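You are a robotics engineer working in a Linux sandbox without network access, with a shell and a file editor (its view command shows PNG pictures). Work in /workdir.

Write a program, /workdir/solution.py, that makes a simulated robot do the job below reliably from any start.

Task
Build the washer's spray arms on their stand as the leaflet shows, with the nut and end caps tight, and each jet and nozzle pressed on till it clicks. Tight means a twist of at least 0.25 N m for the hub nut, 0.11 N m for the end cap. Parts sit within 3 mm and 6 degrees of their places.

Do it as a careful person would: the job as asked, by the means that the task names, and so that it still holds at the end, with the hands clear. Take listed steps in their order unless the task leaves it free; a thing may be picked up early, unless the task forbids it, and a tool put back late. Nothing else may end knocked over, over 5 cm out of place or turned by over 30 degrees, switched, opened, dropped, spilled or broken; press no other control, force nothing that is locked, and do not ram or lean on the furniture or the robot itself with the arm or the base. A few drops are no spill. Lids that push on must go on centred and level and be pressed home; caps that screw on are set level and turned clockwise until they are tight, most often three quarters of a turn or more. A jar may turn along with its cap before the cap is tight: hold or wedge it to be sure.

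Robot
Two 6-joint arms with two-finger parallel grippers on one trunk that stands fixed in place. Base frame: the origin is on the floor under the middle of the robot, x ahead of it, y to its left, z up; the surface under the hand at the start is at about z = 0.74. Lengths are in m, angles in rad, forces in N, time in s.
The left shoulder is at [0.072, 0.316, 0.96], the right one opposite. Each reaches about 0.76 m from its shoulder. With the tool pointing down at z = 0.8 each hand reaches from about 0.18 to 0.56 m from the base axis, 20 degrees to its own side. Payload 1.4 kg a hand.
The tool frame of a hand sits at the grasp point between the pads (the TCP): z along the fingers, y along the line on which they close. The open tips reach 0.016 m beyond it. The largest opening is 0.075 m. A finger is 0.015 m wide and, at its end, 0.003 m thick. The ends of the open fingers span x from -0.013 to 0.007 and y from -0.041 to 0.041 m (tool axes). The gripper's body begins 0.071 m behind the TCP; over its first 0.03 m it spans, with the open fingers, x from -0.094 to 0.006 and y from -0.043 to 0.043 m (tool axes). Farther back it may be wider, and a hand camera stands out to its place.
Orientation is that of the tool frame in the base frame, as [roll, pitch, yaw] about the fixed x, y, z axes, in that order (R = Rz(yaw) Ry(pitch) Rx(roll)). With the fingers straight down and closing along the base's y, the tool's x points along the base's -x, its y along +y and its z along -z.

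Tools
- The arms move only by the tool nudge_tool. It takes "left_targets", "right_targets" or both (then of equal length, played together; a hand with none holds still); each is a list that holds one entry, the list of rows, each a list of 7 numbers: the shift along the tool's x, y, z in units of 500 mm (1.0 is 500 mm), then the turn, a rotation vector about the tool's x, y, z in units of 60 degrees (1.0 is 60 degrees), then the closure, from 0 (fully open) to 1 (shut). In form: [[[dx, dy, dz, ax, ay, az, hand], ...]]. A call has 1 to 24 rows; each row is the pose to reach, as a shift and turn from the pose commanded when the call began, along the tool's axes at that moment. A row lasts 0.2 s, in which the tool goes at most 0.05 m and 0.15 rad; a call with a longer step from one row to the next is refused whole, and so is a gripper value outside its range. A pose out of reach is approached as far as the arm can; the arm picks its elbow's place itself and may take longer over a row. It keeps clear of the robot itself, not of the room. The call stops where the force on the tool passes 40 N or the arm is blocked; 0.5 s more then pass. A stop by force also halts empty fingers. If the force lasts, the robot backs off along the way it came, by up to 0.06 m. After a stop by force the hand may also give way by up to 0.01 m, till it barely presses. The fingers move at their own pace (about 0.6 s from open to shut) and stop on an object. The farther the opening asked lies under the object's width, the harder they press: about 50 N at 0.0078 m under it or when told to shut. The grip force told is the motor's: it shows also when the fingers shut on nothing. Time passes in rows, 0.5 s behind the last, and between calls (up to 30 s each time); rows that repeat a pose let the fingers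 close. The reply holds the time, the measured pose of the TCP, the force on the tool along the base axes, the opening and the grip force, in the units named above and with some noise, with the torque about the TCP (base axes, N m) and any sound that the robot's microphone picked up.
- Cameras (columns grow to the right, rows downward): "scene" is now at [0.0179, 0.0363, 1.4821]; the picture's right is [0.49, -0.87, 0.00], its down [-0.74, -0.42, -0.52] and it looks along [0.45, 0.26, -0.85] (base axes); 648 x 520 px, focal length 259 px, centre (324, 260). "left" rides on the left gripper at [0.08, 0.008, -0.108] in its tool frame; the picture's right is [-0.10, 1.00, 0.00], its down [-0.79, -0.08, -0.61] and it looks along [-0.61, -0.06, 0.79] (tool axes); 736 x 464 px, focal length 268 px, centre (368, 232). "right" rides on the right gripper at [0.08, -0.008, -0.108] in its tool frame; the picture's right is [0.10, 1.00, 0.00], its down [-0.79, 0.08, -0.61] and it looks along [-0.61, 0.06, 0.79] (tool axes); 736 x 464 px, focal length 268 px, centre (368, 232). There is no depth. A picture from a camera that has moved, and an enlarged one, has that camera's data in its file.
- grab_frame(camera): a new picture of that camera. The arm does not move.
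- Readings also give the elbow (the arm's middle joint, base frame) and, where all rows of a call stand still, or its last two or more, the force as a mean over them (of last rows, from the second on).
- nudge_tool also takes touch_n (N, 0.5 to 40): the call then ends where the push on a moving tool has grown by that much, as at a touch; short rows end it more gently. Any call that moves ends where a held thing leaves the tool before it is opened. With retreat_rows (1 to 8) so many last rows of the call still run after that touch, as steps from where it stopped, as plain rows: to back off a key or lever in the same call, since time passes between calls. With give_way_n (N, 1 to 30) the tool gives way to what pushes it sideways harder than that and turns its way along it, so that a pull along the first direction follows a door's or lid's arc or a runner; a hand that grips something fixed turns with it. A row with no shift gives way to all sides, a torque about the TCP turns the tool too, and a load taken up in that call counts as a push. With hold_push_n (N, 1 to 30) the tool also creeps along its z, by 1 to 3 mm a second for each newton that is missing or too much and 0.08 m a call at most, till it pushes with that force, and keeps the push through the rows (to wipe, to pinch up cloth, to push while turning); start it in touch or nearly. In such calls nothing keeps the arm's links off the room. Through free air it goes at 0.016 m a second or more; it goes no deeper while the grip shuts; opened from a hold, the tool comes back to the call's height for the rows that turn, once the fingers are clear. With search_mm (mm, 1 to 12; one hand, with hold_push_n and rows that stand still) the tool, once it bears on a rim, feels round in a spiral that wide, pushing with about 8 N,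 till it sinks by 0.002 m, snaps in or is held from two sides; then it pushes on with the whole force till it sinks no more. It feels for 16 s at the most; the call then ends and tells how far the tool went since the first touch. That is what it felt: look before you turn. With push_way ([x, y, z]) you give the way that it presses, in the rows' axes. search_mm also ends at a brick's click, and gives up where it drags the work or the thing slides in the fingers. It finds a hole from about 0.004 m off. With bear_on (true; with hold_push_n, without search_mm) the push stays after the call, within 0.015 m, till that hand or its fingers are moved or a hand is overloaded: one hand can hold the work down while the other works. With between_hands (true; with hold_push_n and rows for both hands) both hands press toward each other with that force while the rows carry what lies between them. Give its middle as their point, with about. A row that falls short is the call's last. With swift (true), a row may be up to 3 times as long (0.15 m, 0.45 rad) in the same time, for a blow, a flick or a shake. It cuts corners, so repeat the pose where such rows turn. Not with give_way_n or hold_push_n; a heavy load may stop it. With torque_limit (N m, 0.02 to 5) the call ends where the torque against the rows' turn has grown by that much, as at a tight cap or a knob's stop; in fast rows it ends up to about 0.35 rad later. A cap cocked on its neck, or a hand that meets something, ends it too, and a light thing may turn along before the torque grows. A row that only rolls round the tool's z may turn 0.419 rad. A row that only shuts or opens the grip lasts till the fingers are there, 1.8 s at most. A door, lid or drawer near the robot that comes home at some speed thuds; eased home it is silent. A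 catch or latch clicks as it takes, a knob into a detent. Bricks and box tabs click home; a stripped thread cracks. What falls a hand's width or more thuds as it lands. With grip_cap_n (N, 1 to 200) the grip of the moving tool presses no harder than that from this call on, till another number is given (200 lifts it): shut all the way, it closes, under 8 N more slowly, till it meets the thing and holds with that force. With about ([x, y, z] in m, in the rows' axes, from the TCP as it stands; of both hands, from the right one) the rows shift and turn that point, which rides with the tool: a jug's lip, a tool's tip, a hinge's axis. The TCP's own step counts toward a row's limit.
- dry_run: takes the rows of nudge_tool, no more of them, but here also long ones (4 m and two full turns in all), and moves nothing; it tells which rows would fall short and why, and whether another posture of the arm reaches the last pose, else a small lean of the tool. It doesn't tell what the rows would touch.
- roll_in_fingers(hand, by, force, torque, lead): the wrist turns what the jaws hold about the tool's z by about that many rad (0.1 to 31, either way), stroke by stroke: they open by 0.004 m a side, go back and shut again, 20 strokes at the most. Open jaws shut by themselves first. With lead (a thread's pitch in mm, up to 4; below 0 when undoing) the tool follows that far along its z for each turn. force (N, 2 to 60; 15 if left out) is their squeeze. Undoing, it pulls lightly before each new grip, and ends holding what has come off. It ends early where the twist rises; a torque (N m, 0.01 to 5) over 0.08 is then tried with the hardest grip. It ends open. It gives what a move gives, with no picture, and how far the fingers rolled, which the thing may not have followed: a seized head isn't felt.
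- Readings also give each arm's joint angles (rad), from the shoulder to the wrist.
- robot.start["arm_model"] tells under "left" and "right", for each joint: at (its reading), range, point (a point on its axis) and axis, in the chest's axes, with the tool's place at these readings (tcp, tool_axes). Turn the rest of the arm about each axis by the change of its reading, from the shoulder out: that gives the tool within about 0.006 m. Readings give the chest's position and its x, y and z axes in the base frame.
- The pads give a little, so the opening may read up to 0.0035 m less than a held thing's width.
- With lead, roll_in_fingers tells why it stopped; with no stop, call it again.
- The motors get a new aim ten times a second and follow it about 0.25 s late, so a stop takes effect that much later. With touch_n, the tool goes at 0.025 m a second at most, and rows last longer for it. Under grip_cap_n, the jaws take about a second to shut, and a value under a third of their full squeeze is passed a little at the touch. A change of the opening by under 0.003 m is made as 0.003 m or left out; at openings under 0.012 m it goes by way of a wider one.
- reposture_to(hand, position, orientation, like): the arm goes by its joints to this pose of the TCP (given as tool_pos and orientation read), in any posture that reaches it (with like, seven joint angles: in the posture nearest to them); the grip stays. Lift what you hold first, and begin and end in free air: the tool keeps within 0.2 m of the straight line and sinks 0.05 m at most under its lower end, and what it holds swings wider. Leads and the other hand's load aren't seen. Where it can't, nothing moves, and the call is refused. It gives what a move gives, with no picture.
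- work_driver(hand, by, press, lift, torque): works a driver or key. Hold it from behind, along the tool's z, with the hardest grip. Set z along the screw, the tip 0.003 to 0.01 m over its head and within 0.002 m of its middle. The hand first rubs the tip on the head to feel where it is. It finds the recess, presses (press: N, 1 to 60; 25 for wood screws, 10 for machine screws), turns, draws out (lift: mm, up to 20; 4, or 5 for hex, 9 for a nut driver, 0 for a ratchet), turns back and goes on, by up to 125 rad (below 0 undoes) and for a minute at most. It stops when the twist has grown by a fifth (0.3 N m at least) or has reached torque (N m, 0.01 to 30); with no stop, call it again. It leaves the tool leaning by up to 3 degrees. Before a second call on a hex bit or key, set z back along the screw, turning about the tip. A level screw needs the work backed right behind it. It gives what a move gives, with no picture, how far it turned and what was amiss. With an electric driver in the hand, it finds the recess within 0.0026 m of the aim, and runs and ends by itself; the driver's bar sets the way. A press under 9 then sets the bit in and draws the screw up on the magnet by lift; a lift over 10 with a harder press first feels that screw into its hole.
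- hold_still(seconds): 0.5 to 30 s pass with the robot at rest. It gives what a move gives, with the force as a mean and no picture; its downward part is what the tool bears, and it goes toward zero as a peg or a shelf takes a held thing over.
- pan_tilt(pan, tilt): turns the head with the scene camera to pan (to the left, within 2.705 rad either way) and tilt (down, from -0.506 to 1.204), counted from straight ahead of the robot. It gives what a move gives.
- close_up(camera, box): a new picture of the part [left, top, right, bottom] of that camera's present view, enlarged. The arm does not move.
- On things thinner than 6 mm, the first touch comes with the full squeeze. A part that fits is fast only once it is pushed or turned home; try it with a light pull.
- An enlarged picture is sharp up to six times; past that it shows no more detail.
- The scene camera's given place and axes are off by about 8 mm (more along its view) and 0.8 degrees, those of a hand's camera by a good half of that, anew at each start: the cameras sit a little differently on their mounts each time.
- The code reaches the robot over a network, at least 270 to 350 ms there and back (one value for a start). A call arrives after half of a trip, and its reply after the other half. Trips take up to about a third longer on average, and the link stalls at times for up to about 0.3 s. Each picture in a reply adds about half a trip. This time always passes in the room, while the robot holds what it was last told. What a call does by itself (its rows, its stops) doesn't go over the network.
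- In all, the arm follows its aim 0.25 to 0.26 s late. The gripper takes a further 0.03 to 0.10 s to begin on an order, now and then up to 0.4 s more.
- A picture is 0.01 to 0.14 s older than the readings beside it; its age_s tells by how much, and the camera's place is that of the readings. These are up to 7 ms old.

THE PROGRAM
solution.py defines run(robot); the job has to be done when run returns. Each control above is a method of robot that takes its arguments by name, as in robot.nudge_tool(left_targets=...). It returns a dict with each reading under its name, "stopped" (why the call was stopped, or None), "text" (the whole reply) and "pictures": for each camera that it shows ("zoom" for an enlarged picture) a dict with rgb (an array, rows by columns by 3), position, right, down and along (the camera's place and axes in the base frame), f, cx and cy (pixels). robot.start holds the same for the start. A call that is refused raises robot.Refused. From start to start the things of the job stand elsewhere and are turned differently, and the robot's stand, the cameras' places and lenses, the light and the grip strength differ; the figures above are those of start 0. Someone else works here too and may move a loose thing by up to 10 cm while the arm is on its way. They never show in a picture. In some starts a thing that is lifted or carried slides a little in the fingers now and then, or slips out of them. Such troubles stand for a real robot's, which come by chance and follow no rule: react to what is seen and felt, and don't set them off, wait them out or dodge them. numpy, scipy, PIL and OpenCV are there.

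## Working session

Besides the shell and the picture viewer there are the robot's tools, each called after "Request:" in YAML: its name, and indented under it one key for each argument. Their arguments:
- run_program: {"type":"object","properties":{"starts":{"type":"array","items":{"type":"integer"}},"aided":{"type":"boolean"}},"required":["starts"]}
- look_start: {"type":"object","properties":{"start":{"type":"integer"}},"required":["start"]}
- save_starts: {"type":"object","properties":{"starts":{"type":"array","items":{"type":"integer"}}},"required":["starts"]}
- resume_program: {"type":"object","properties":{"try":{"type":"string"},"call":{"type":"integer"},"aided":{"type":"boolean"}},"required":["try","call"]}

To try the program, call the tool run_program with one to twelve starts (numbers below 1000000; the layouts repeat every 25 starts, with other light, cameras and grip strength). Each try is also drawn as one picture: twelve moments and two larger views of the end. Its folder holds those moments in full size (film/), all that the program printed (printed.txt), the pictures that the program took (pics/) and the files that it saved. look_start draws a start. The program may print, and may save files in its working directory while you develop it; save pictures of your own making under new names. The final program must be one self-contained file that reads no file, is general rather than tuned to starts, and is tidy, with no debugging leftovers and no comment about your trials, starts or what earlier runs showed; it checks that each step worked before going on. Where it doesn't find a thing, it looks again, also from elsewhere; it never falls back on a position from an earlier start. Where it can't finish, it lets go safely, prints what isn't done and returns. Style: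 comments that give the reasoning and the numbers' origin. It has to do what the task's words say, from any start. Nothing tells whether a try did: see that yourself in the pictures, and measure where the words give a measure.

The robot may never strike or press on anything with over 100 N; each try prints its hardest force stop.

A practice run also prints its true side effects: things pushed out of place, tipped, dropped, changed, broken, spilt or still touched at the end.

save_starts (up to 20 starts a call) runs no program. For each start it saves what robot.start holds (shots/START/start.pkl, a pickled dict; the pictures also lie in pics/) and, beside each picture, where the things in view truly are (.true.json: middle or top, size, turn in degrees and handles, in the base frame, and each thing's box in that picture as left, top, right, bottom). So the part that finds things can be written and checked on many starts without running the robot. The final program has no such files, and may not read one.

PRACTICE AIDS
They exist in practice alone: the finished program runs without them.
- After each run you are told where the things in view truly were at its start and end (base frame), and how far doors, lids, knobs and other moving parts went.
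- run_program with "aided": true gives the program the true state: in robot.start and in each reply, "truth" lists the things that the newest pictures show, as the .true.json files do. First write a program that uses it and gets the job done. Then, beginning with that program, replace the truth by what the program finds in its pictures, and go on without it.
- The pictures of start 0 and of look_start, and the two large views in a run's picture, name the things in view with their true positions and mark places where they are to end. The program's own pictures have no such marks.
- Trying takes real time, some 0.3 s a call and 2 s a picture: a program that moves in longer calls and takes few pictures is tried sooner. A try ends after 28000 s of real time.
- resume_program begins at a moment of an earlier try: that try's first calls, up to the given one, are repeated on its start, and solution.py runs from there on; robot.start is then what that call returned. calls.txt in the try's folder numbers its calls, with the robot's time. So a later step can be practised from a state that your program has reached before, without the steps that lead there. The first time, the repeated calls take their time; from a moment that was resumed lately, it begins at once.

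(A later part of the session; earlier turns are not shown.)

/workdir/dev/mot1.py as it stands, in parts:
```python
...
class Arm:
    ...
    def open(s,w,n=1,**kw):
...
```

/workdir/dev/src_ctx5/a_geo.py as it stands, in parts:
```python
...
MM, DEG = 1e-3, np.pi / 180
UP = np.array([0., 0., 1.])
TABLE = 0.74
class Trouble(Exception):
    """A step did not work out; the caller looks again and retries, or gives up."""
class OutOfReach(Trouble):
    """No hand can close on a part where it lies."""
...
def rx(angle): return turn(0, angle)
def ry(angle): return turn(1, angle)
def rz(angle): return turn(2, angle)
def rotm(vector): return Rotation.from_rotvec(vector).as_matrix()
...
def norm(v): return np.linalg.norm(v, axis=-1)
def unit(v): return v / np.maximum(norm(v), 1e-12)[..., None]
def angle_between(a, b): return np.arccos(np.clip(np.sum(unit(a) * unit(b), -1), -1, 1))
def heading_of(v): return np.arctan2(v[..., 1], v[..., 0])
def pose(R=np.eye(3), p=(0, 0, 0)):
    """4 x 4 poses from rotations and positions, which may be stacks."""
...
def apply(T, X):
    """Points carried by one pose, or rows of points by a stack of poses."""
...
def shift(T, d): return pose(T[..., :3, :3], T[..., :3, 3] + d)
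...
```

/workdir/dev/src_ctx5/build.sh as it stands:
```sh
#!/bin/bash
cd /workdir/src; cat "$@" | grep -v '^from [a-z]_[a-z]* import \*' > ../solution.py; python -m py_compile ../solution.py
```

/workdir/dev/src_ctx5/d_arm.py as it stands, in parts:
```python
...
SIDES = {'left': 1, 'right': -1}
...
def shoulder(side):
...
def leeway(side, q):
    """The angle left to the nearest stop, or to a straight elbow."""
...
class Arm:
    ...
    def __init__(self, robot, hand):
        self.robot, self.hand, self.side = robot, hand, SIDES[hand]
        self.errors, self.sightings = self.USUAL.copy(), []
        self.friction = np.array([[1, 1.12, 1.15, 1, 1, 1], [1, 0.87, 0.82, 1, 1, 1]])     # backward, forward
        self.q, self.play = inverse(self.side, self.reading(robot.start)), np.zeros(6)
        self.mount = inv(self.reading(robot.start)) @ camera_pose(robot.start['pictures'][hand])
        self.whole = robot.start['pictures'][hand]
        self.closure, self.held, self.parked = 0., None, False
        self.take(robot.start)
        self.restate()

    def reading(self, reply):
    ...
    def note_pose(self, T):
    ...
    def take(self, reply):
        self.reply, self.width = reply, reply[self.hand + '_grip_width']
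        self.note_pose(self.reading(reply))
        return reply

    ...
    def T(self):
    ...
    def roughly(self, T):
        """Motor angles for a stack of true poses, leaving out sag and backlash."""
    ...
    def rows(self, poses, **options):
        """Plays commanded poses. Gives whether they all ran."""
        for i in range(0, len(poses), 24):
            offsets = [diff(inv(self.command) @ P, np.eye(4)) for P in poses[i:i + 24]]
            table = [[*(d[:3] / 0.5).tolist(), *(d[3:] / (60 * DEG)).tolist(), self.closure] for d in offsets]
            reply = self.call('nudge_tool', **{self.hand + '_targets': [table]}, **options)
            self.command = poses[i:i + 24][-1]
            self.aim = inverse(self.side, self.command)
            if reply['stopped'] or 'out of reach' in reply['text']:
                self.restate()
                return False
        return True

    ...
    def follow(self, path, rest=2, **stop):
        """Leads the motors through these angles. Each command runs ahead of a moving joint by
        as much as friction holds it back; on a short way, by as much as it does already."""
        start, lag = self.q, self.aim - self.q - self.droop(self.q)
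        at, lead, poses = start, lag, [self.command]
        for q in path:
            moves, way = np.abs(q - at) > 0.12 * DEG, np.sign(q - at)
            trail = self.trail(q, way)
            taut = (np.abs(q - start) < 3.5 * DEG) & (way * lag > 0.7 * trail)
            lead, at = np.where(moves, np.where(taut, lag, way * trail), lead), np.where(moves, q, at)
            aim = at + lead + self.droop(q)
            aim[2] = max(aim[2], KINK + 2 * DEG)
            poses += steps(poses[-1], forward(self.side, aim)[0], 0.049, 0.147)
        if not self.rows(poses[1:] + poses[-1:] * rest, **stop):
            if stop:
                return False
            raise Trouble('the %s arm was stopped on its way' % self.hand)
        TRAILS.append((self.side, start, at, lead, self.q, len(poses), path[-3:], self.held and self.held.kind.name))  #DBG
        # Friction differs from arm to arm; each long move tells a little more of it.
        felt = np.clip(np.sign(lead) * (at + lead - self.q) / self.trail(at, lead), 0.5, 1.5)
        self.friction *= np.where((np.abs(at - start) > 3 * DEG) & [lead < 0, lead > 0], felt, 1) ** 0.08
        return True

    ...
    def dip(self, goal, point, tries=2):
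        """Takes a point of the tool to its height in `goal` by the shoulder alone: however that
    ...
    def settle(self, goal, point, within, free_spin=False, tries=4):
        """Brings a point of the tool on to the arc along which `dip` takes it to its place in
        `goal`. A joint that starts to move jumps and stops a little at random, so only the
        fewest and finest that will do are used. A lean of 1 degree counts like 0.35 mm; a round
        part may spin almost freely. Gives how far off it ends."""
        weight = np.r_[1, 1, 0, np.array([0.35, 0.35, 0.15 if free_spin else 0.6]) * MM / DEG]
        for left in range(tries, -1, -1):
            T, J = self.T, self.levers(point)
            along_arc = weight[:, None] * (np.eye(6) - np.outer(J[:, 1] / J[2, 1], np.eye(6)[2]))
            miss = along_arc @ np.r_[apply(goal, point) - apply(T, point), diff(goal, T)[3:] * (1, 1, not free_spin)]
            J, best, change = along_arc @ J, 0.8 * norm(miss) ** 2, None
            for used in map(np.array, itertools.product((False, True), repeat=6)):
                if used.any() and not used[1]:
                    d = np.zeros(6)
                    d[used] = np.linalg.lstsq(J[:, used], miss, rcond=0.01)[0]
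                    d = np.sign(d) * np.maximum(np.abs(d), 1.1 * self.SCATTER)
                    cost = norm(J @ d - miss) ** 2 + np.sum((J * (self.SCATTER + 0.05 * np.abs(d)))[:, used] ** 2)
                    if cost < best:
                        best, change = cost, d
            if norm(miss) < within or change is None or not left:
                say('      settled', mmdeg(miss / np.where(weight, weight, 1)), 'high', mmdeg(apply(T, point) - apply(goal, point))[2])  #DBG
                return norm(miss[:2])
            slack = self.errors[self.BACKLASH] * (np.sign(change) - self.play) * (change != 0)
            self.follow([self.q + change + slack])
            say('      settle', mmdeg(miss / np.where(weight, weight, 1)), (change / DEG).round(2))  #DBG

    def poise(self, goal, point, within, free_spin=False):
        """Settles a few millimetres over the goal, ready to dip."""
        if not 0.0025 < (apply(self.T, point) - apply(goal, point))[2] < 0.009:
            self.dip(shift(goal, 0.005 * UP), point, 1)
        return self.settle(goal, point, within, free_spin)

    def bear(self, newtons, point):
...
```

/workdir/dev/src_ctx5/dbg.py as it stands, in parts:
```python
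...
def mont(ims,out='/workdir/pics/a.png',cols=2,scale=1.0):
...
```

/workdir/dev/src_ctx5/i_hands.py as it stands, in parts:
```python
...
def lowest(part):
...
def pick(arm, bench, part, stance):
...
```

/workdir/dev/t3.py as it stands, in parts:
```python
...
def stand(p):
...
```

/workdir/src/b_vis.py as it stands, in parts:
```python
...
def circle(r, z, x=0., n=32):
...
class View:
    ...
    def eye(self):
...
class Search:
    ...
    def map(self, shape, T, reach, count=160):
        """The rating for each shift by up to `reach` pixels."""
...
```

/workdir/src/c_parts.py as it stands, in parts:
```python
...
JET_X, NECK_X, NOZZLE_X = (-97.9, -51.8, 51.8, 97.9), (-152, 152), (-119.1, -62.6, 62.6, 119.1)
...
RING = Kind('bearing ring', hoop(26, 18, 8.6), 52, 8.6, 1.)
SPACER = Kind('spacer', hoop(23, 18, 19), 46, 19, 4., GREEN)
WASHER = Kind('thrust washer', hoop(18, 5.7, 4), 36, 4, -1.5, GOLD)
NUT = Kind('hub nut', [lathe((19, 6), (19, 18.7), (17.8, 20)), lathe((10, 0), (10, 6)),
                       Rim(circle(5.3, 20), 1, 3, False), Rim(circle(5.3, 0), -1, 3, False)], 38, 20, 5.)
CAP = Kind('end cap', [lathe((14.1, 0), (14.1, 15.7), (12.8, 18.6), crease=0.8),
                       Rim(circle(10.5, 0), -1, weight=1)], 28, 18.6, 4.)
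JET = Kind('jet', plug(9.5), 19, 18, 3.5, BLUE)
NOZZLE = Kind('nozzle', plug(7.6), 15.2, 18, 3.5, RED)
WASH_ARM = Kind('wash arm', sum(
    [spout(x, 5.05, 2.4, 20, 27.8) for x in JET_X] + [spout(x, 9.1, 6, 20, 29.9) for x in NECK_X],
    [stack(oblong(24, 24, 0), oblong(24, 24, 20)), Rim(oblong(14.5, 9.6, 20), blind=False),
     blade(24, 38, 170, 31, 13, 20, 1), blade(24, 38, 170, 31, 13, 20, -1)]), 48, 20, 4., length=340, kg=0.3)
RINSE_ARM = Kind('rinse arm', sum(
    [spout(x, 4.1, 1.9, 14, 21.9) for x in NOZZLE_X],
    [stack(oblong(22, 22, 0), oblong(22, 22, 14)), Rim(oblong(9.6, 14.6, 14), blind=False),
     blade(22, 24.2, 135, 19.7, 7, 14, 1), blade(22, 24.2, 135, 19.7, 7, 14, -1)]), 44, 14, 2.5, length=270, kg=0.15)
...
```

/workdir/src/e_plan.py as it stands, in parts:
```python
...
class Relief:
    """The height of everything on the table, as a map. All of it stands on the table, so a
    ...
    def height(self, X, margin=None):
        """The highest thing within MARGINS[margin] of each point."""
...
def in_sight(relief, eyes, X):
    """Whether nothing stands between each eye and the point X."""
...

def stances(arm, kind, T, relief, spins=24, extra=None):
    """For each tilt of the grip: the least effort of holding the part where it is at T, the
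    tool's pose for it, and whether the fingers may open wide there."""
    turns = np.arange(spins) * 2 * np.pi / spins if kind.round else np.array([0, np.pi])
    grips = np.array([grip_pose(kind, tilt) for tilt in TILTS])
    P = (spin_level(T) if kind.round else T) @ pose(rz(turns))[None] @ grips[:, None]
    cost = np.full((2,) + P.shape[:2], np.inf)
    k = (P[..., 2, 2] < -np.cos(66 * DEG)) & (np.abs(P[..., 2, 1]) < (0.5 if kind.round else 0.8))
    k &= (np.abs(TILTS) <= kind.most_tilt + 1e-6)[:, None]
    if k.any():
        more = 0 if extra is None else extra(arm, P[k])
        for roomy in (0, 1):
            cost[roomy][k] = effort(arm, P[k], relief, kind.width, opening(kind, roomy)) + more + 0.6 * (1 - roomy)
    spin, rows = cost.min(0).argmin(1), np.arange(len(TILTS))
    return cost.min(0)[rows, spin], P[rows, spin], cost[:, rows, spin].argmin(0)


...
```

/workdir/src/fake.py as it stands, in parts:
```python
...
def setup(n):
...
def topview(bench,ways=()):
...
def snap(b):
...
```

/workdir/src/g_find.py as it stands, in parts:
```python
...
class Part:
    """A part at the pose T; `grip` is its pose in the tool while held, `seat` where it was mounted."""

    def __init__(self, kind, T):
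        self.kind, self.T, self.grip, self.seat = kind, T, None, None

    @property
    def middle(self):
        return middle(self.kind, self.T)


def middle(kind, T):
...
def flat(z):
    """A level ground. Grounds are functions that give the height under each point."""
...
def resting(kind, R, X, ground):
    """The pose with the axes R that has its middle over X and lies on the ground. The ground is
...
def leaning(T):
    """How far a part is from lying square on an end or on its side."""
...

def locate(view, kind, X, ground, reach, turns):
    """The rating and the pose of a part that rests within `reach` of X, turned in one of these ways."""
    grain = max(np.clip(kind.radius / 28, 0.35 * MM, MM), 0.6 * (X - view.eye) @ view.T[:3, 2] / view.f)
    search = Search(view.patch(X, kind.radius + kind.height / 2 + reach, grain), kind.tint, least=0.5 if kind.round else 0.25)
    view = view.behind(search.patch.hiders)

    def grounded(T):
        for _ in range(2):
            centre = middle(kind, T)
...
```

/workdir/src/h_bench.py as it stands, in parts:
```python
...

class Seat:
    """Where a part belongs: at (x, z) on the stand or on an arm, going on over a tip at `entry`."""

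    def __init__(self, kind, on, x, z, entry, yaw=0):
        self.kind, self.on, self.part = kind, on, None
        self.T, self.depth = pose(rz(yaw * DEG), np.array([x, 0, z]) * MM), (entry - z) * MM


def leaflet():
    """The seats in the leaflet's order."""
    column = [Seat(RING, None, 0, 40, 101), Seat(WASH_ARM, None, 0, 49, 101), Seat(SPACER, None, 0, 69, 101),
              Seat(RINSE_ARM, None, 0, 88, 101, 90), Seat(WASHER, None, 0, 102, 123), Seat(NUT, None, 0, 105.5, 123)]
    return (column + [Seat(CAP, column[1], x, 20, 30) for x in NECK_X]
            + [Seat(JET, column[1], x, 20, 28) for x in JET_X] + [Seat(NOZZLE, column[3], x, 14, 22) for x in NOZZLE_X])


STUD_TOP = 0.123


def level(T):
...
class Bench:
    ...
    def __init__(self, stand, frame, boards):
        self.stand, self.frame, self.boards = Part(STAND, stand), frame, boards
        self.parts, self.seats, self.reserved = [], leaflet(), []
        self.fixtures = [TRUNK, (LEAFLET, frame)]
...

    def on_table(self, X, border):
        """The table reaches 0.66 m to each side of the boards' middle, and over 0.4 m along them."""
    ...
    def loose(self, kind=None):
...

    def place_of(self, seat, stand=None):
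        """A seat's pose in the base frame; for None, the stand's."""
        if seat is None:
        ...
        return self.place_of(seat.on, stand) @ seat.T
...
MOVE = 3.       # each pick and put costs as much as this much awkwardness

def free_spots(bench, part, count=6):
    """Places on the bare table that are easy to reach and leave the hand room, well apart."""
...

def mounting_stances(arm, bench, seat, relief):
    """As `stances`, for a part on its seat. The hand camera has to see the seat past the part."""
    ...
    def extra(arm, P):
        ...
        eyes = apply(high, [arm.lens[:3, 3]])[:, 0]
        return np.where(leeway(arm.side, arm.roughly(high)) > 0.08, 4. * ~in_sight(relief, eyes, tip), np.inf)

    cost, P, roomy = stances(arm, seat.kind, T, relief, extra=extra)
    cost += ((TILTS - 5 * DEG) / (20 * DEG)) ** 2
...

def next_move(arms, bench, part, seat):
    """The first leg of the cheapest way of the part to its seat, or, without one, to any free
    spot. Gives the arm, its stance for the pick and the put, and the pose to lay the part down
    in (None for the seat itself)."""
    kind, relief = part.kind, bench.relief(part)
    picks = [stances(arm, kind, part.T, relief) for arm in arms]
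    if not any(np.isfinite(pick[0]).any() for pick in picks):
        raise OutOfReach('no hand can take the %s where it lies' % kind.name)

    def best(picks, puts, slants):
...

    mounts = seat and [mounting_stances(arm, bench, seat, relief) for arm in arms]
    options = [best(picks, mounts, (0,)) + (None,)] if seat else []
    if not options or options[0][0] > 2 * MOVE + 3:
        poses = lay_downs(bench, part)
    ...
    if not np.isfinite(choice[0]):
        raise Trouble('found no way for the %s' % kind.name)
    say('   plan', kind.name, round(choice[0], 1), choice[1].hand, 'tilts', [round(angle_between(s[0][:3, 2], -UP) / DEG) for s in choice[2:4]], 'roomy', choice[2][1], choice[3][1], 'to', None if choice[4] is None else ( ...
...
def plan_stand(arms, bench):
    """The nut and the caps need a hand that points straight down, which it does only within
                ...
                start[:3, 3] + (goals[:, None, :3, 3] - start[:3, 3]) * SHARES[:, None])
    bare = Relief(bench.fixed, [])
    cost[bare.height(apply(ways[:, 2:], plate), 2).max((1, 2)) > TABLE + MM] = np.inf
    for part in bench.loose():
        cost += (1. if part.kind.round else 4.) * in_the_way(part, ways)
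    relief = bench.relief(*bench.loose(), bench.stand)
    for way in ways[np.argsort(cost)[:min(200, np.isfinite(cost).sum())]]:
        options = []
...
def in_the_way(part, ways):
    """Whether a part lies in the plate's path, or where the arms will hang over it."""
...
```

View /workdir/pics/a.png

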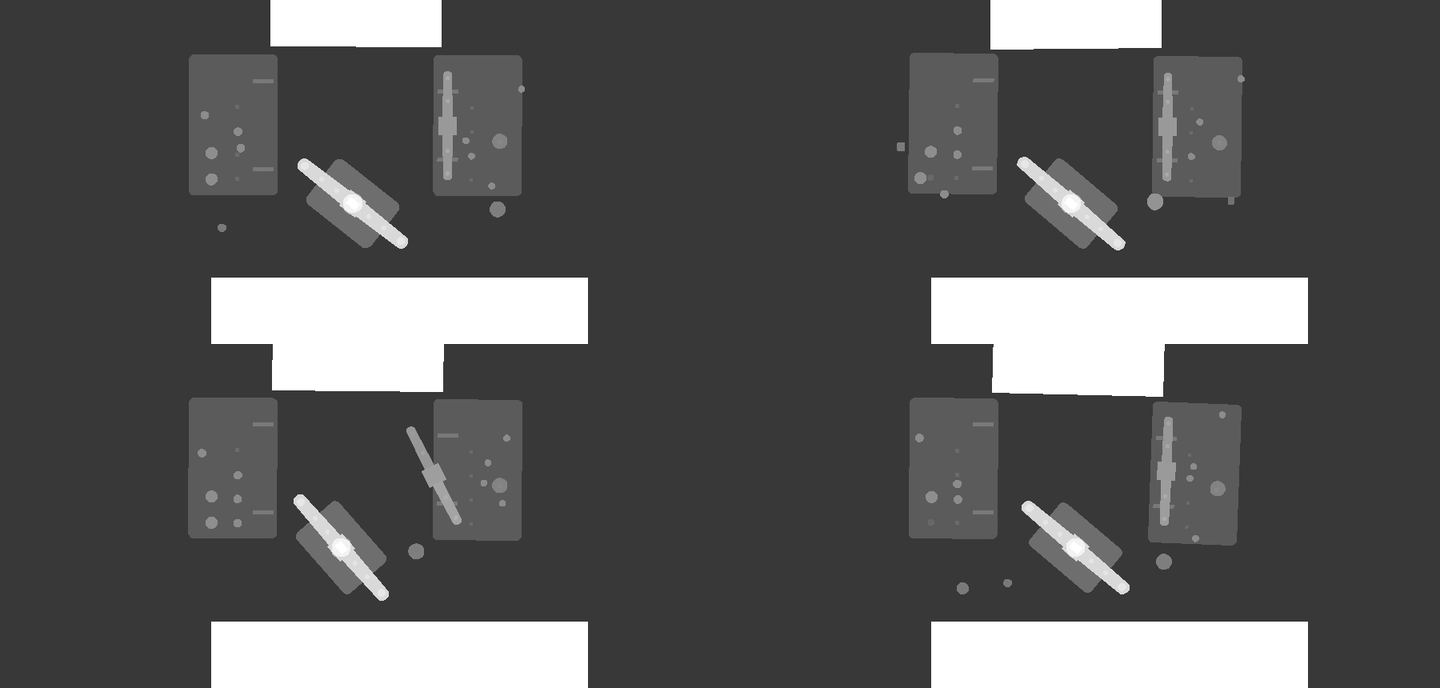

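```bash
cd /workdir/src; cp -r /workdir/src /workdir/dev/src_ctx6; python - <<'E'
import re
def sub(f,a,b,n=1):
    s=open(f).read(); assert s.count(a)>=1,(f,a); open(f,'w').write(s.replace(a,b) if n==0 else s.replace(a,b,n))
# ---- arm
sub('d_arm.py',"self.closure, self.held, self.parked = 0., None, False","self.closure, self.held, self.parked, self.other, self.clicks = 0., None, False, None, 0")
sub('d_arm.py',"        self.note_pose(self.reading(reply))\n","        self.clicks += 'snap' in reply['text'] or 'click' in reply['text']\n        self.note_pose(self.reading(reply))\n")
sub('d_arm.py',"at, lead, poses = start, lag, [self.command]","at, reversed_at, lead, poses = start, start, lag, [self.command]")
sub('d_arm.py',"            lead, at = np.where(moves, np.where(taut","            reversed_at = np.where(moves & (way * lead < 0), at, reversed_at)\n            lead, at = np.where(moves, np.where(taut")
sub('d_arm.py',"np.where((np.abs(at - start) > 3 * DEG)","np.where((np.abs(at - reversed_at) > 3 * DEG)")
sub('d_arm.py','''        if not 0.0025 < (apply(self.T, point) - apply(goal, point))[2] < 0.009:
            self.dip(shift(goal, 0.005 * UP), point, 1)
        return self.settle(goal, point, within, free_spin)
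''','''        high = lambda: (apply(self.T, point) - apply(goal, point))[2]
        for _ in range(2):
            if not 0.0025 < high() < 0.009:
                self.dip(shift(goal, 0.005 * UP), point, 1)
            self.settle(goal, point, within, free_spin)
            if 0.001 < high() < 0.013:
                break
''')
sub('d_arm.py','''A lean of 1 degree counts like 0.35 mm; a round
        part may spin almost freely. Gives how far off it ends."""''','''A lean of 1 degree counts like 0.35 mm; a round
        part may spin almost freely."""''')
sub('d_arm.py',"                return norm(miss[:2])\n","                return\n")
sub('d_arm.py','''            if stop:
                return False
''','''            if stop and self.twisted:
                return False
''')
sub('d_arm.py','''            if reply['stopped'] or 'out of reach' in reply['text']:
''','''            if reply['stopped'] or 'out of reach' in reply['text']:
                self.twisted = 'torque' in (reply['stopped'] or '')
''')
sub('d_arm.py',"        self.take(robot.start)\n","        self.twisted = False        # whether the last stop came from a torque limit\n        self.take(robot.start)\n")
# ---- find
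sub('g_find.py','''    """A part at the pose T; `grip` is its pose in the tool while held, `seat` where it was mounted."""

    def __init__(self, kind, T):
        self.kind, self.T, self.grip, self.seat = kind, T, None, None
''','''    """A part at the pose T; `grip` is its pose in the tool while held, `seat` where it was mounted.
    It is `perched` if it stays on top of its seat and has to be taken off again."""

    def __init__(self, kind, T):
        self.kind, self.T, self.grip, self.seat, self.perched = kind, T, None, None, False
''')
sub('g_find.py','''def locate(view''','''def lowest(kind, T):
    return apply(T, kind.points)[:, 2].min()


def squared(kind, T, ground):
    """Takes the picture's error out of the pose of a part that lies square."""
    if leaning(T) > (6 if kind.round else 2) * DEG:
        return shift(T, max(0, TABLE - lowest(kind, T)) * UP)
    lean = angle_between(T[:3, 2], UP)
    back = rotm(unit(np.cross(UP, T[:3, 2])) * (np.round(lean / (np.pi / 2)) * np.pi / 2 - lean))
    square = resting(kind, back @ T[:3, :3], middle(kind, T), ground)
    return square if abs(square[2, 3] - T[2, 3]) < 0.007 else T


def locate(view''')
E
python - <<'E'
import os
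os.chdir('/workdir/src')
s=open('h_bench.py').read()
a=s.index('class Seat:');b=s.index('STUD_TOP')
s=s[:a]+'''class Seat:
    """Where a part belongs: at (x, z) on the stand or on an arm, going on over a tip at `entry`.
    It stays `catch` too high until it is screwed or pressed."""

    def __init__(self, kind, on, x, z, entry, catch=0., yaw=0):
        self.kind, self.on, self.part = kind, on, None
        self.T, self.depth, self.catch = pose(rz(yaw * DEG), np.array([x, 0, z]) * MM), (entry - z) * MM, catch * MM


def leaflet():
    """The seats in the leaflet's order."""
    column = [Seat(RING, None, 0, 40, 101), Seat(WASH_ARM, None, 0, 49, 101), Seat(SPACER, None, 0, 69, 101),
              Seat(RINSE_ARM, None, 0, 88, 101, yaw=90), Seat(WASHER, None, 0, 102, 123), Seat(NUT, None, 0, 105.5, 123, 10)]
    return (column + [Seat(CAP, column[1], x, 20, 30, 6) for x in NECK_X]
            + [Seat(JET, column[1], x, 20, 28, 5.3) for x in JET_X]
            + [Seat(NOZZLE, column[3], x, 14, 22, 5.3) for x in NOZZLE_X])


'''+s[b:]
s=s.replace("self.parts, self.seats, self.reserved = [], leaflet(), []","self.parts, self.seats = [], leaflet()\n        self.reserved, self.letdowns = [], []       # room to keep free; parts that were not where they seemed")
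s=s.replace('''    def place_of(self''','''    def missing(self):
        """The kinds of the parts whose place is not known."""
        kinds = [seat.kind for seat in self.seats]
        for part in self.parts:
            kinds.remove(part.kind)
        return kinds

    def place_of(self''')
a=s.index('def free_spots');b=s.index('def mounting_stances')
s=s[:a]+'''def free_spots(bench, part, count, apart):
    """Places on the bare table that leave the hand room. Two in three are easy to reach for one
    hand, the others for both."""
    relief = bench.relief(part, more=bench.reserved)
    x, y = (a.ravel() for a in np.meshgrid(np.arange(0.06, 0.62, 0.02), np.arange(-0.8, 0.9, 0.02)))
    X = np.c_[x, y, np.full(len(x), TABLE)]
    around = lambda r: relief.height(X[:, None] + circle(r / MM, 0, n=12), 3).max(1) - TABLE
    reach = np.array([norm((X - shoulder(side))[:, :2]) for side in SIDES.values()])
    cost = 20 * around(0.05) + 8 * around(0.1) + 2 * norm(X - part.middle)
    cost[(np.maximum(around(0), around(min(part.kind.radius, 0.03))) > MM) | ~bench.on_table(X, 0.1)] = np.inf
    spots = []
    while len(spots) < count and np.isfinite(cost.min()):
        needed = reach.max(0) if len(spots) % 3 == 2 else reach.min(0)
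        spots.append(X[np.argmin(cost + ((needed - 0.36) / 0.1) ** 2)])
        cost[norm(X - spots[-1]) < apart] = np.inf
    return spots


def places_for(bench, part, turns):
    """Poses in which the part could be laid on the table, turned in one of these ways."""
    kind, relief = part.kind, bench.relief(part, more=bench.reserved)
    spots = free_spots(bench, part, *((6, 0.09) if kind.round else (45, 0.05)))
    poses = [resting(kind, R, X, flat(TABLE)) for X in spots for R in turns]
    return [T for T in poses if relief.height(apply(T, kind.skin), 2).max() < TABLE + MM
            and bench.on_table(apply(T, kind.skin), 0.02).all()]


def lay_downs(bench, part):
    """Poses in which the part could be laid down on its way."""
    turns = [np.eye(3)]
    if not part.kind.round:
        turns = [rz(a) for a in np.arange(8) * np.pi / 8]
    elif part.T[2, 2] < 0.7:
        turns += [rx(np.pi)] + [rz(a) @ ry(np.pi / 2) for a in np.arange(8) * np.pi / 4]
    return places_for(bench, part, turns)


'''+s[b:]
s=s.replace('''def next_move(arms, bench, part, seat):''','''def next_move(arms, bench, part, seat, whim=None):''')
s=s.replace('''    in (None for the seat itself)."""''','''    in (None for the seat itself). `whim` adds to the cost of each pose, to vary a second try."""''')
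s=s.replace("picks = [stances(arm, kind, part.T, relief) for arm in arms]","picks = [stances(arm, kind, part.T, relief, whim) for arm in arms]")
s=s.replace("mounting_stances(arm, bench, seat, relief) for","mounting_stances(arm, bench, seat, relief, whim) for")
s=s.replace("def mounting_stances(arm, bench, seat, relief):","def mounting_stances(arm, bench, seat, relief, whim):")
s=s.replace('''        return np.where(leeway(arm.side, arm.roughly(high)) > 0.08, 4. * ~in_sight(relief, eyes, tip), np.inf)
''','''        cost = 4. * ~in_sight(relief, eyes, tip) + (whim(arm, P) if whim else 0)
        return np.where(leeway(arm.side, arm.roughly(high)) > 0.08, cost, np.inf)
''')
s=s.replace("stances(arm, seat.kind, T, relief, extra=extra)","stances(arm, seat.kind, T, relief, extra)")
s=s.replace('''    if not any(np.isfinite(pick[0]).any() for pick in picks):
        raise OutOfReach('no hand can take the %s where it lies' % kind.name)
''','')
s=s.replace('''    if not options or options[0][0] > 2 * MOVE + 3:''','''    if (not options or options[0][0] > 2 * MOVE + 3) and any(np.isfinite(pick[0]).any() for pick in picks):''')
s=s.replace("raise Trouble('found no way for the %s' % kind.name)","raise OutOfReach('found no way for the %s from where it lies' % kind.name)")
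s=s.replace('''    bare = Relief(bench.fixed, [])
    cost[bare.height(''','''    relief = bench.relief(*bench.loose(), bench.stand)
    cost[relief.height(''')
s=s.replace('''in_the_way(part, ways)
    relief = bench.relief(*bench.loose(), bench.stand)
''','''in_the_way(part, ways)
''')
open('h_bench.py','w').write(s)
s=open('e_plan.py').read()
s=s.replace("def stances(arm, kind, T, relief, spins=24, extra=None):","def stances(arm, kind, T, relief, extra=None):")
s=s.replace("turns = np.arange(spins) * 2 * np.pi / spins if kind.round","turns = np.arange(0, 360, 15) * DEG if kind.round")
open('e_plan.py','w').write(s)
E
cat > t5.py <<'E'
from fake import *
builtins.say=lambda *a:None
ims=[]
for n in map(int,sys.argv[1:]):
    arms,b=setup(n);snap(b);t0=time.time()
    arm,grip,way=plan_stand(arms,b);out=[str(way[-1][:2,3].round(2))+' %d'%(heading_of(way[-1][:3,0])/DEG%180),'WAY:'+','.join(p.kind.name[:4] for p in b.loose() if in_the_way(p,way))]
    ims.append(topview(b,way[[4,8]]));b.stand.T=way[-1]
    for s in b.seats:
        L=b.loose(s.kind)
        if not L: continue
        p=min(L,key=lambda p:norm(p.middle-b.place_of(s)[:3,3]));txt=s.kind.name[:2]+':'
        for k in range(6):
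            try: arm,pk,pt,T=next_move(arms,b,p,s)
            except Trouble as e: txt+='!!(%.3f)'%min(norm((p.middle-shoulder(sd))[:2]) for sd in(1,-1));break
            txt+='%s%d '%(arm.hand[0],round(angle_between(pt[0][:3,2],-UP)/DEG))
            if T is None: break
            p.T=T
        p.seat=s;s.part=p;out.append(txt.strip())
    print(n,round(time.time()-t0),' '.join(out),flush=True)
if len(ims)>1: mont(ims,'/workdir/pics/t5_%s.png'%sys.argv[1],cols=4,scale=.45)
E
(python t5.py 0 1 2 3 4 5 7 8 9 > w1.txt 2>&1 &  python t5.py 10 11 12 13 14 15 16 17 18 19 > w2.txt 2>&1; wait); cat w1.txt w2.txt
```

```text
0 2 [0.36 0.21] 108 WAY: be:l55 l5 wa:l10 sp:r30 ri:l30 th:r30 hu:l10 en:l5 en:l10 je:l10 je:l5 je:l20 je:l20 no:l20 no:l30 no:l5 no:!!(0.649)
1 4 [0.36 0.07] 103 WAY: be:l15 wa:l10 sp:r40 ri:r10 th:r10 hu:r10 en:l15 en:l5 je:l10 je:l5 je:l35 l50 l0 je:l35 no:l35 l50 l20 no:r20 no:r20 no:r30
2 3 [0.36 0.1 ] 99 WAY:nozz,hub  be:l40 wa:l10 sp:r35 ri:r15 th:r15 hu:l10 en:l10 en:l0 je:l5 je:l10 je:l25 je:l40 no:!!(0.422) no:r20 no:r20 no:r50 r50 r20
3 2 [0.37 0.11] 86 WAY: be:l50 l5 wa:l15 sp:r15 ri:r20 th:r15 hu:r15 en:l5 en:l5 je:l10 je:l15 je:l25 je:l25 no:r30 no:l20 no:r20 no:r40
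4 2 [0.35 0.11] 42 WAY: be:l50 l5 wa:l10 sp:r35 ri:r20 th:r15 hu:r15 en:l10 en:l10 je:l10 je:l5 je:l0 je:l20 no:r20 no:r20 no:r15 no:!!(0.695)
5 2 [0.36 0.14] 21 WAY: be:l15 wa:l10 sp:r20 ri:l10 th:r20 hu:l10 en:l10 en:l5 je:l5 je:l5 je:l15 je:l50 l5 no:l20 no:r30 no:r20 no:r20
7 1 [ 0.35 -0.19] 66 WAY: be:l25 wa:r30 sp:r30 ri:r10 th:r10 hu:r10 en:r25 en:l10 je:r20 je:r25 je:r20 je:l40 no:r20 no:r20 no:r20 no:r40
8 2 [ 0.34 -0.16] 54 WAY: be:l40 wa:l35 sp:r40 ri:r10 th:r10 hu:r10 en:l35 en:l15 je:l30 je:l25 je:l5 je:!!(0.676) no:r20 no:r20 no:r20 no:!!(0.705)
9 3 [0.35 0.2 ] 110 WAY: be:l40 wa:l10 sp:r30 ri:l25 th:r30 hu:l15 en:l5 en:l10 je:l20 je:l10 je:l15 je:l40 r35 l20 no:l20 no:l35 no:r20 no:r20
10 3 [0.35 0.19] 37 WAY: be:l40 wa:l10 sp:r55 l5 ri:l30 th:r25 hu:l10 en:l5 en:l10 je:l20 je:l25 je:l0 je:l35 l50 l20 no:l30 no:r20 no:r30 no:r40
11 2 [0.34 0.11] 117 WAY: be:l15 wa:l10 sp:r15 ri:r15 th:r15 hu:r15 en:l10 en:l5 je:l5 je:l0 je:l20 je:l25 no:l20 no:r25 no:r20 no:r40
12 3 [ 0.35 -0.16] 125 WAY: be:l40 wa:l20 sp:r30 ri:r10 th:r10 hu:r10 en:r25 en:l10 je:r20 je:r30 je:l35 l50 l20 je:l30 no:r20 no:r20 no:r20 no:r50 r20
13 2 [ 0.37 -0.21] 135 WAY: be:l30 wa:l30 sp:r50 r5 ri:r10 th:r10 hu:r10 en:r35 en:l10 je:r20 je:r20 je:l20 je:!!(0.690) no:r20 no:r20 no:r20 no:!!(0.727)
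14 2 [0.35 0.14] 20 WAY: be:l50 l5 wa:l10 sp:r55 l10 ri:r20 th:r20 hu:r20 en:l5 en:l10 je:l10 je:l20 je:l5 je:!!(0.710) no:r20 no:r20 no:r25 no:r40
15 2 [0.35 0.12] 51 WAY: be:l40 wa:l10 sp:r55 l10 ri:r35 l10 th:r15 hu:r15 en:l10 en:l10 je:l20 je:l5 je:l0 je:l20 no:r20 no:r20 no:r20 no:r25
16 4 [0.35 0.12] 49 WAY: be:l30 wa:l10 sp:r15 ri:r35 l10 th:r15 hu:l5 en:l10 en:l10 je:l20 je:l0 je:l0 je:l15 r35 l15 no:r20 no:r20 no:r35 r20 no:r30
17 2 [0.35 0.15] 41 WAY: be:l20 wa:l10 sp:r55 l10 ri:r35 l10 th:r20 hu:l10 en:l5 en:l10 je:l5 je:l5 je:l5 je:l20 no:r20 no:r20 no:r25 no:r30
18 2 [0.35 0.08] 49 WAY: be:l15 wa:l10 sp:r40 ri:r10 th:r10 hu:r10 en:l5 en:l10 je:l0 je:l10 je:l10 je:l40 no:r20 no:r20 no:r20 no:r30
19 2 [0.35 0.11] 49 WAY: be:l15 wa:l10 sp:r20 ri:r35 l10 th:r15 hu:l10 en:l5 en:l10 je:l20 je:l20 je:l15 je:l25 no:r20 no:r20 no:r20 no:r30
```

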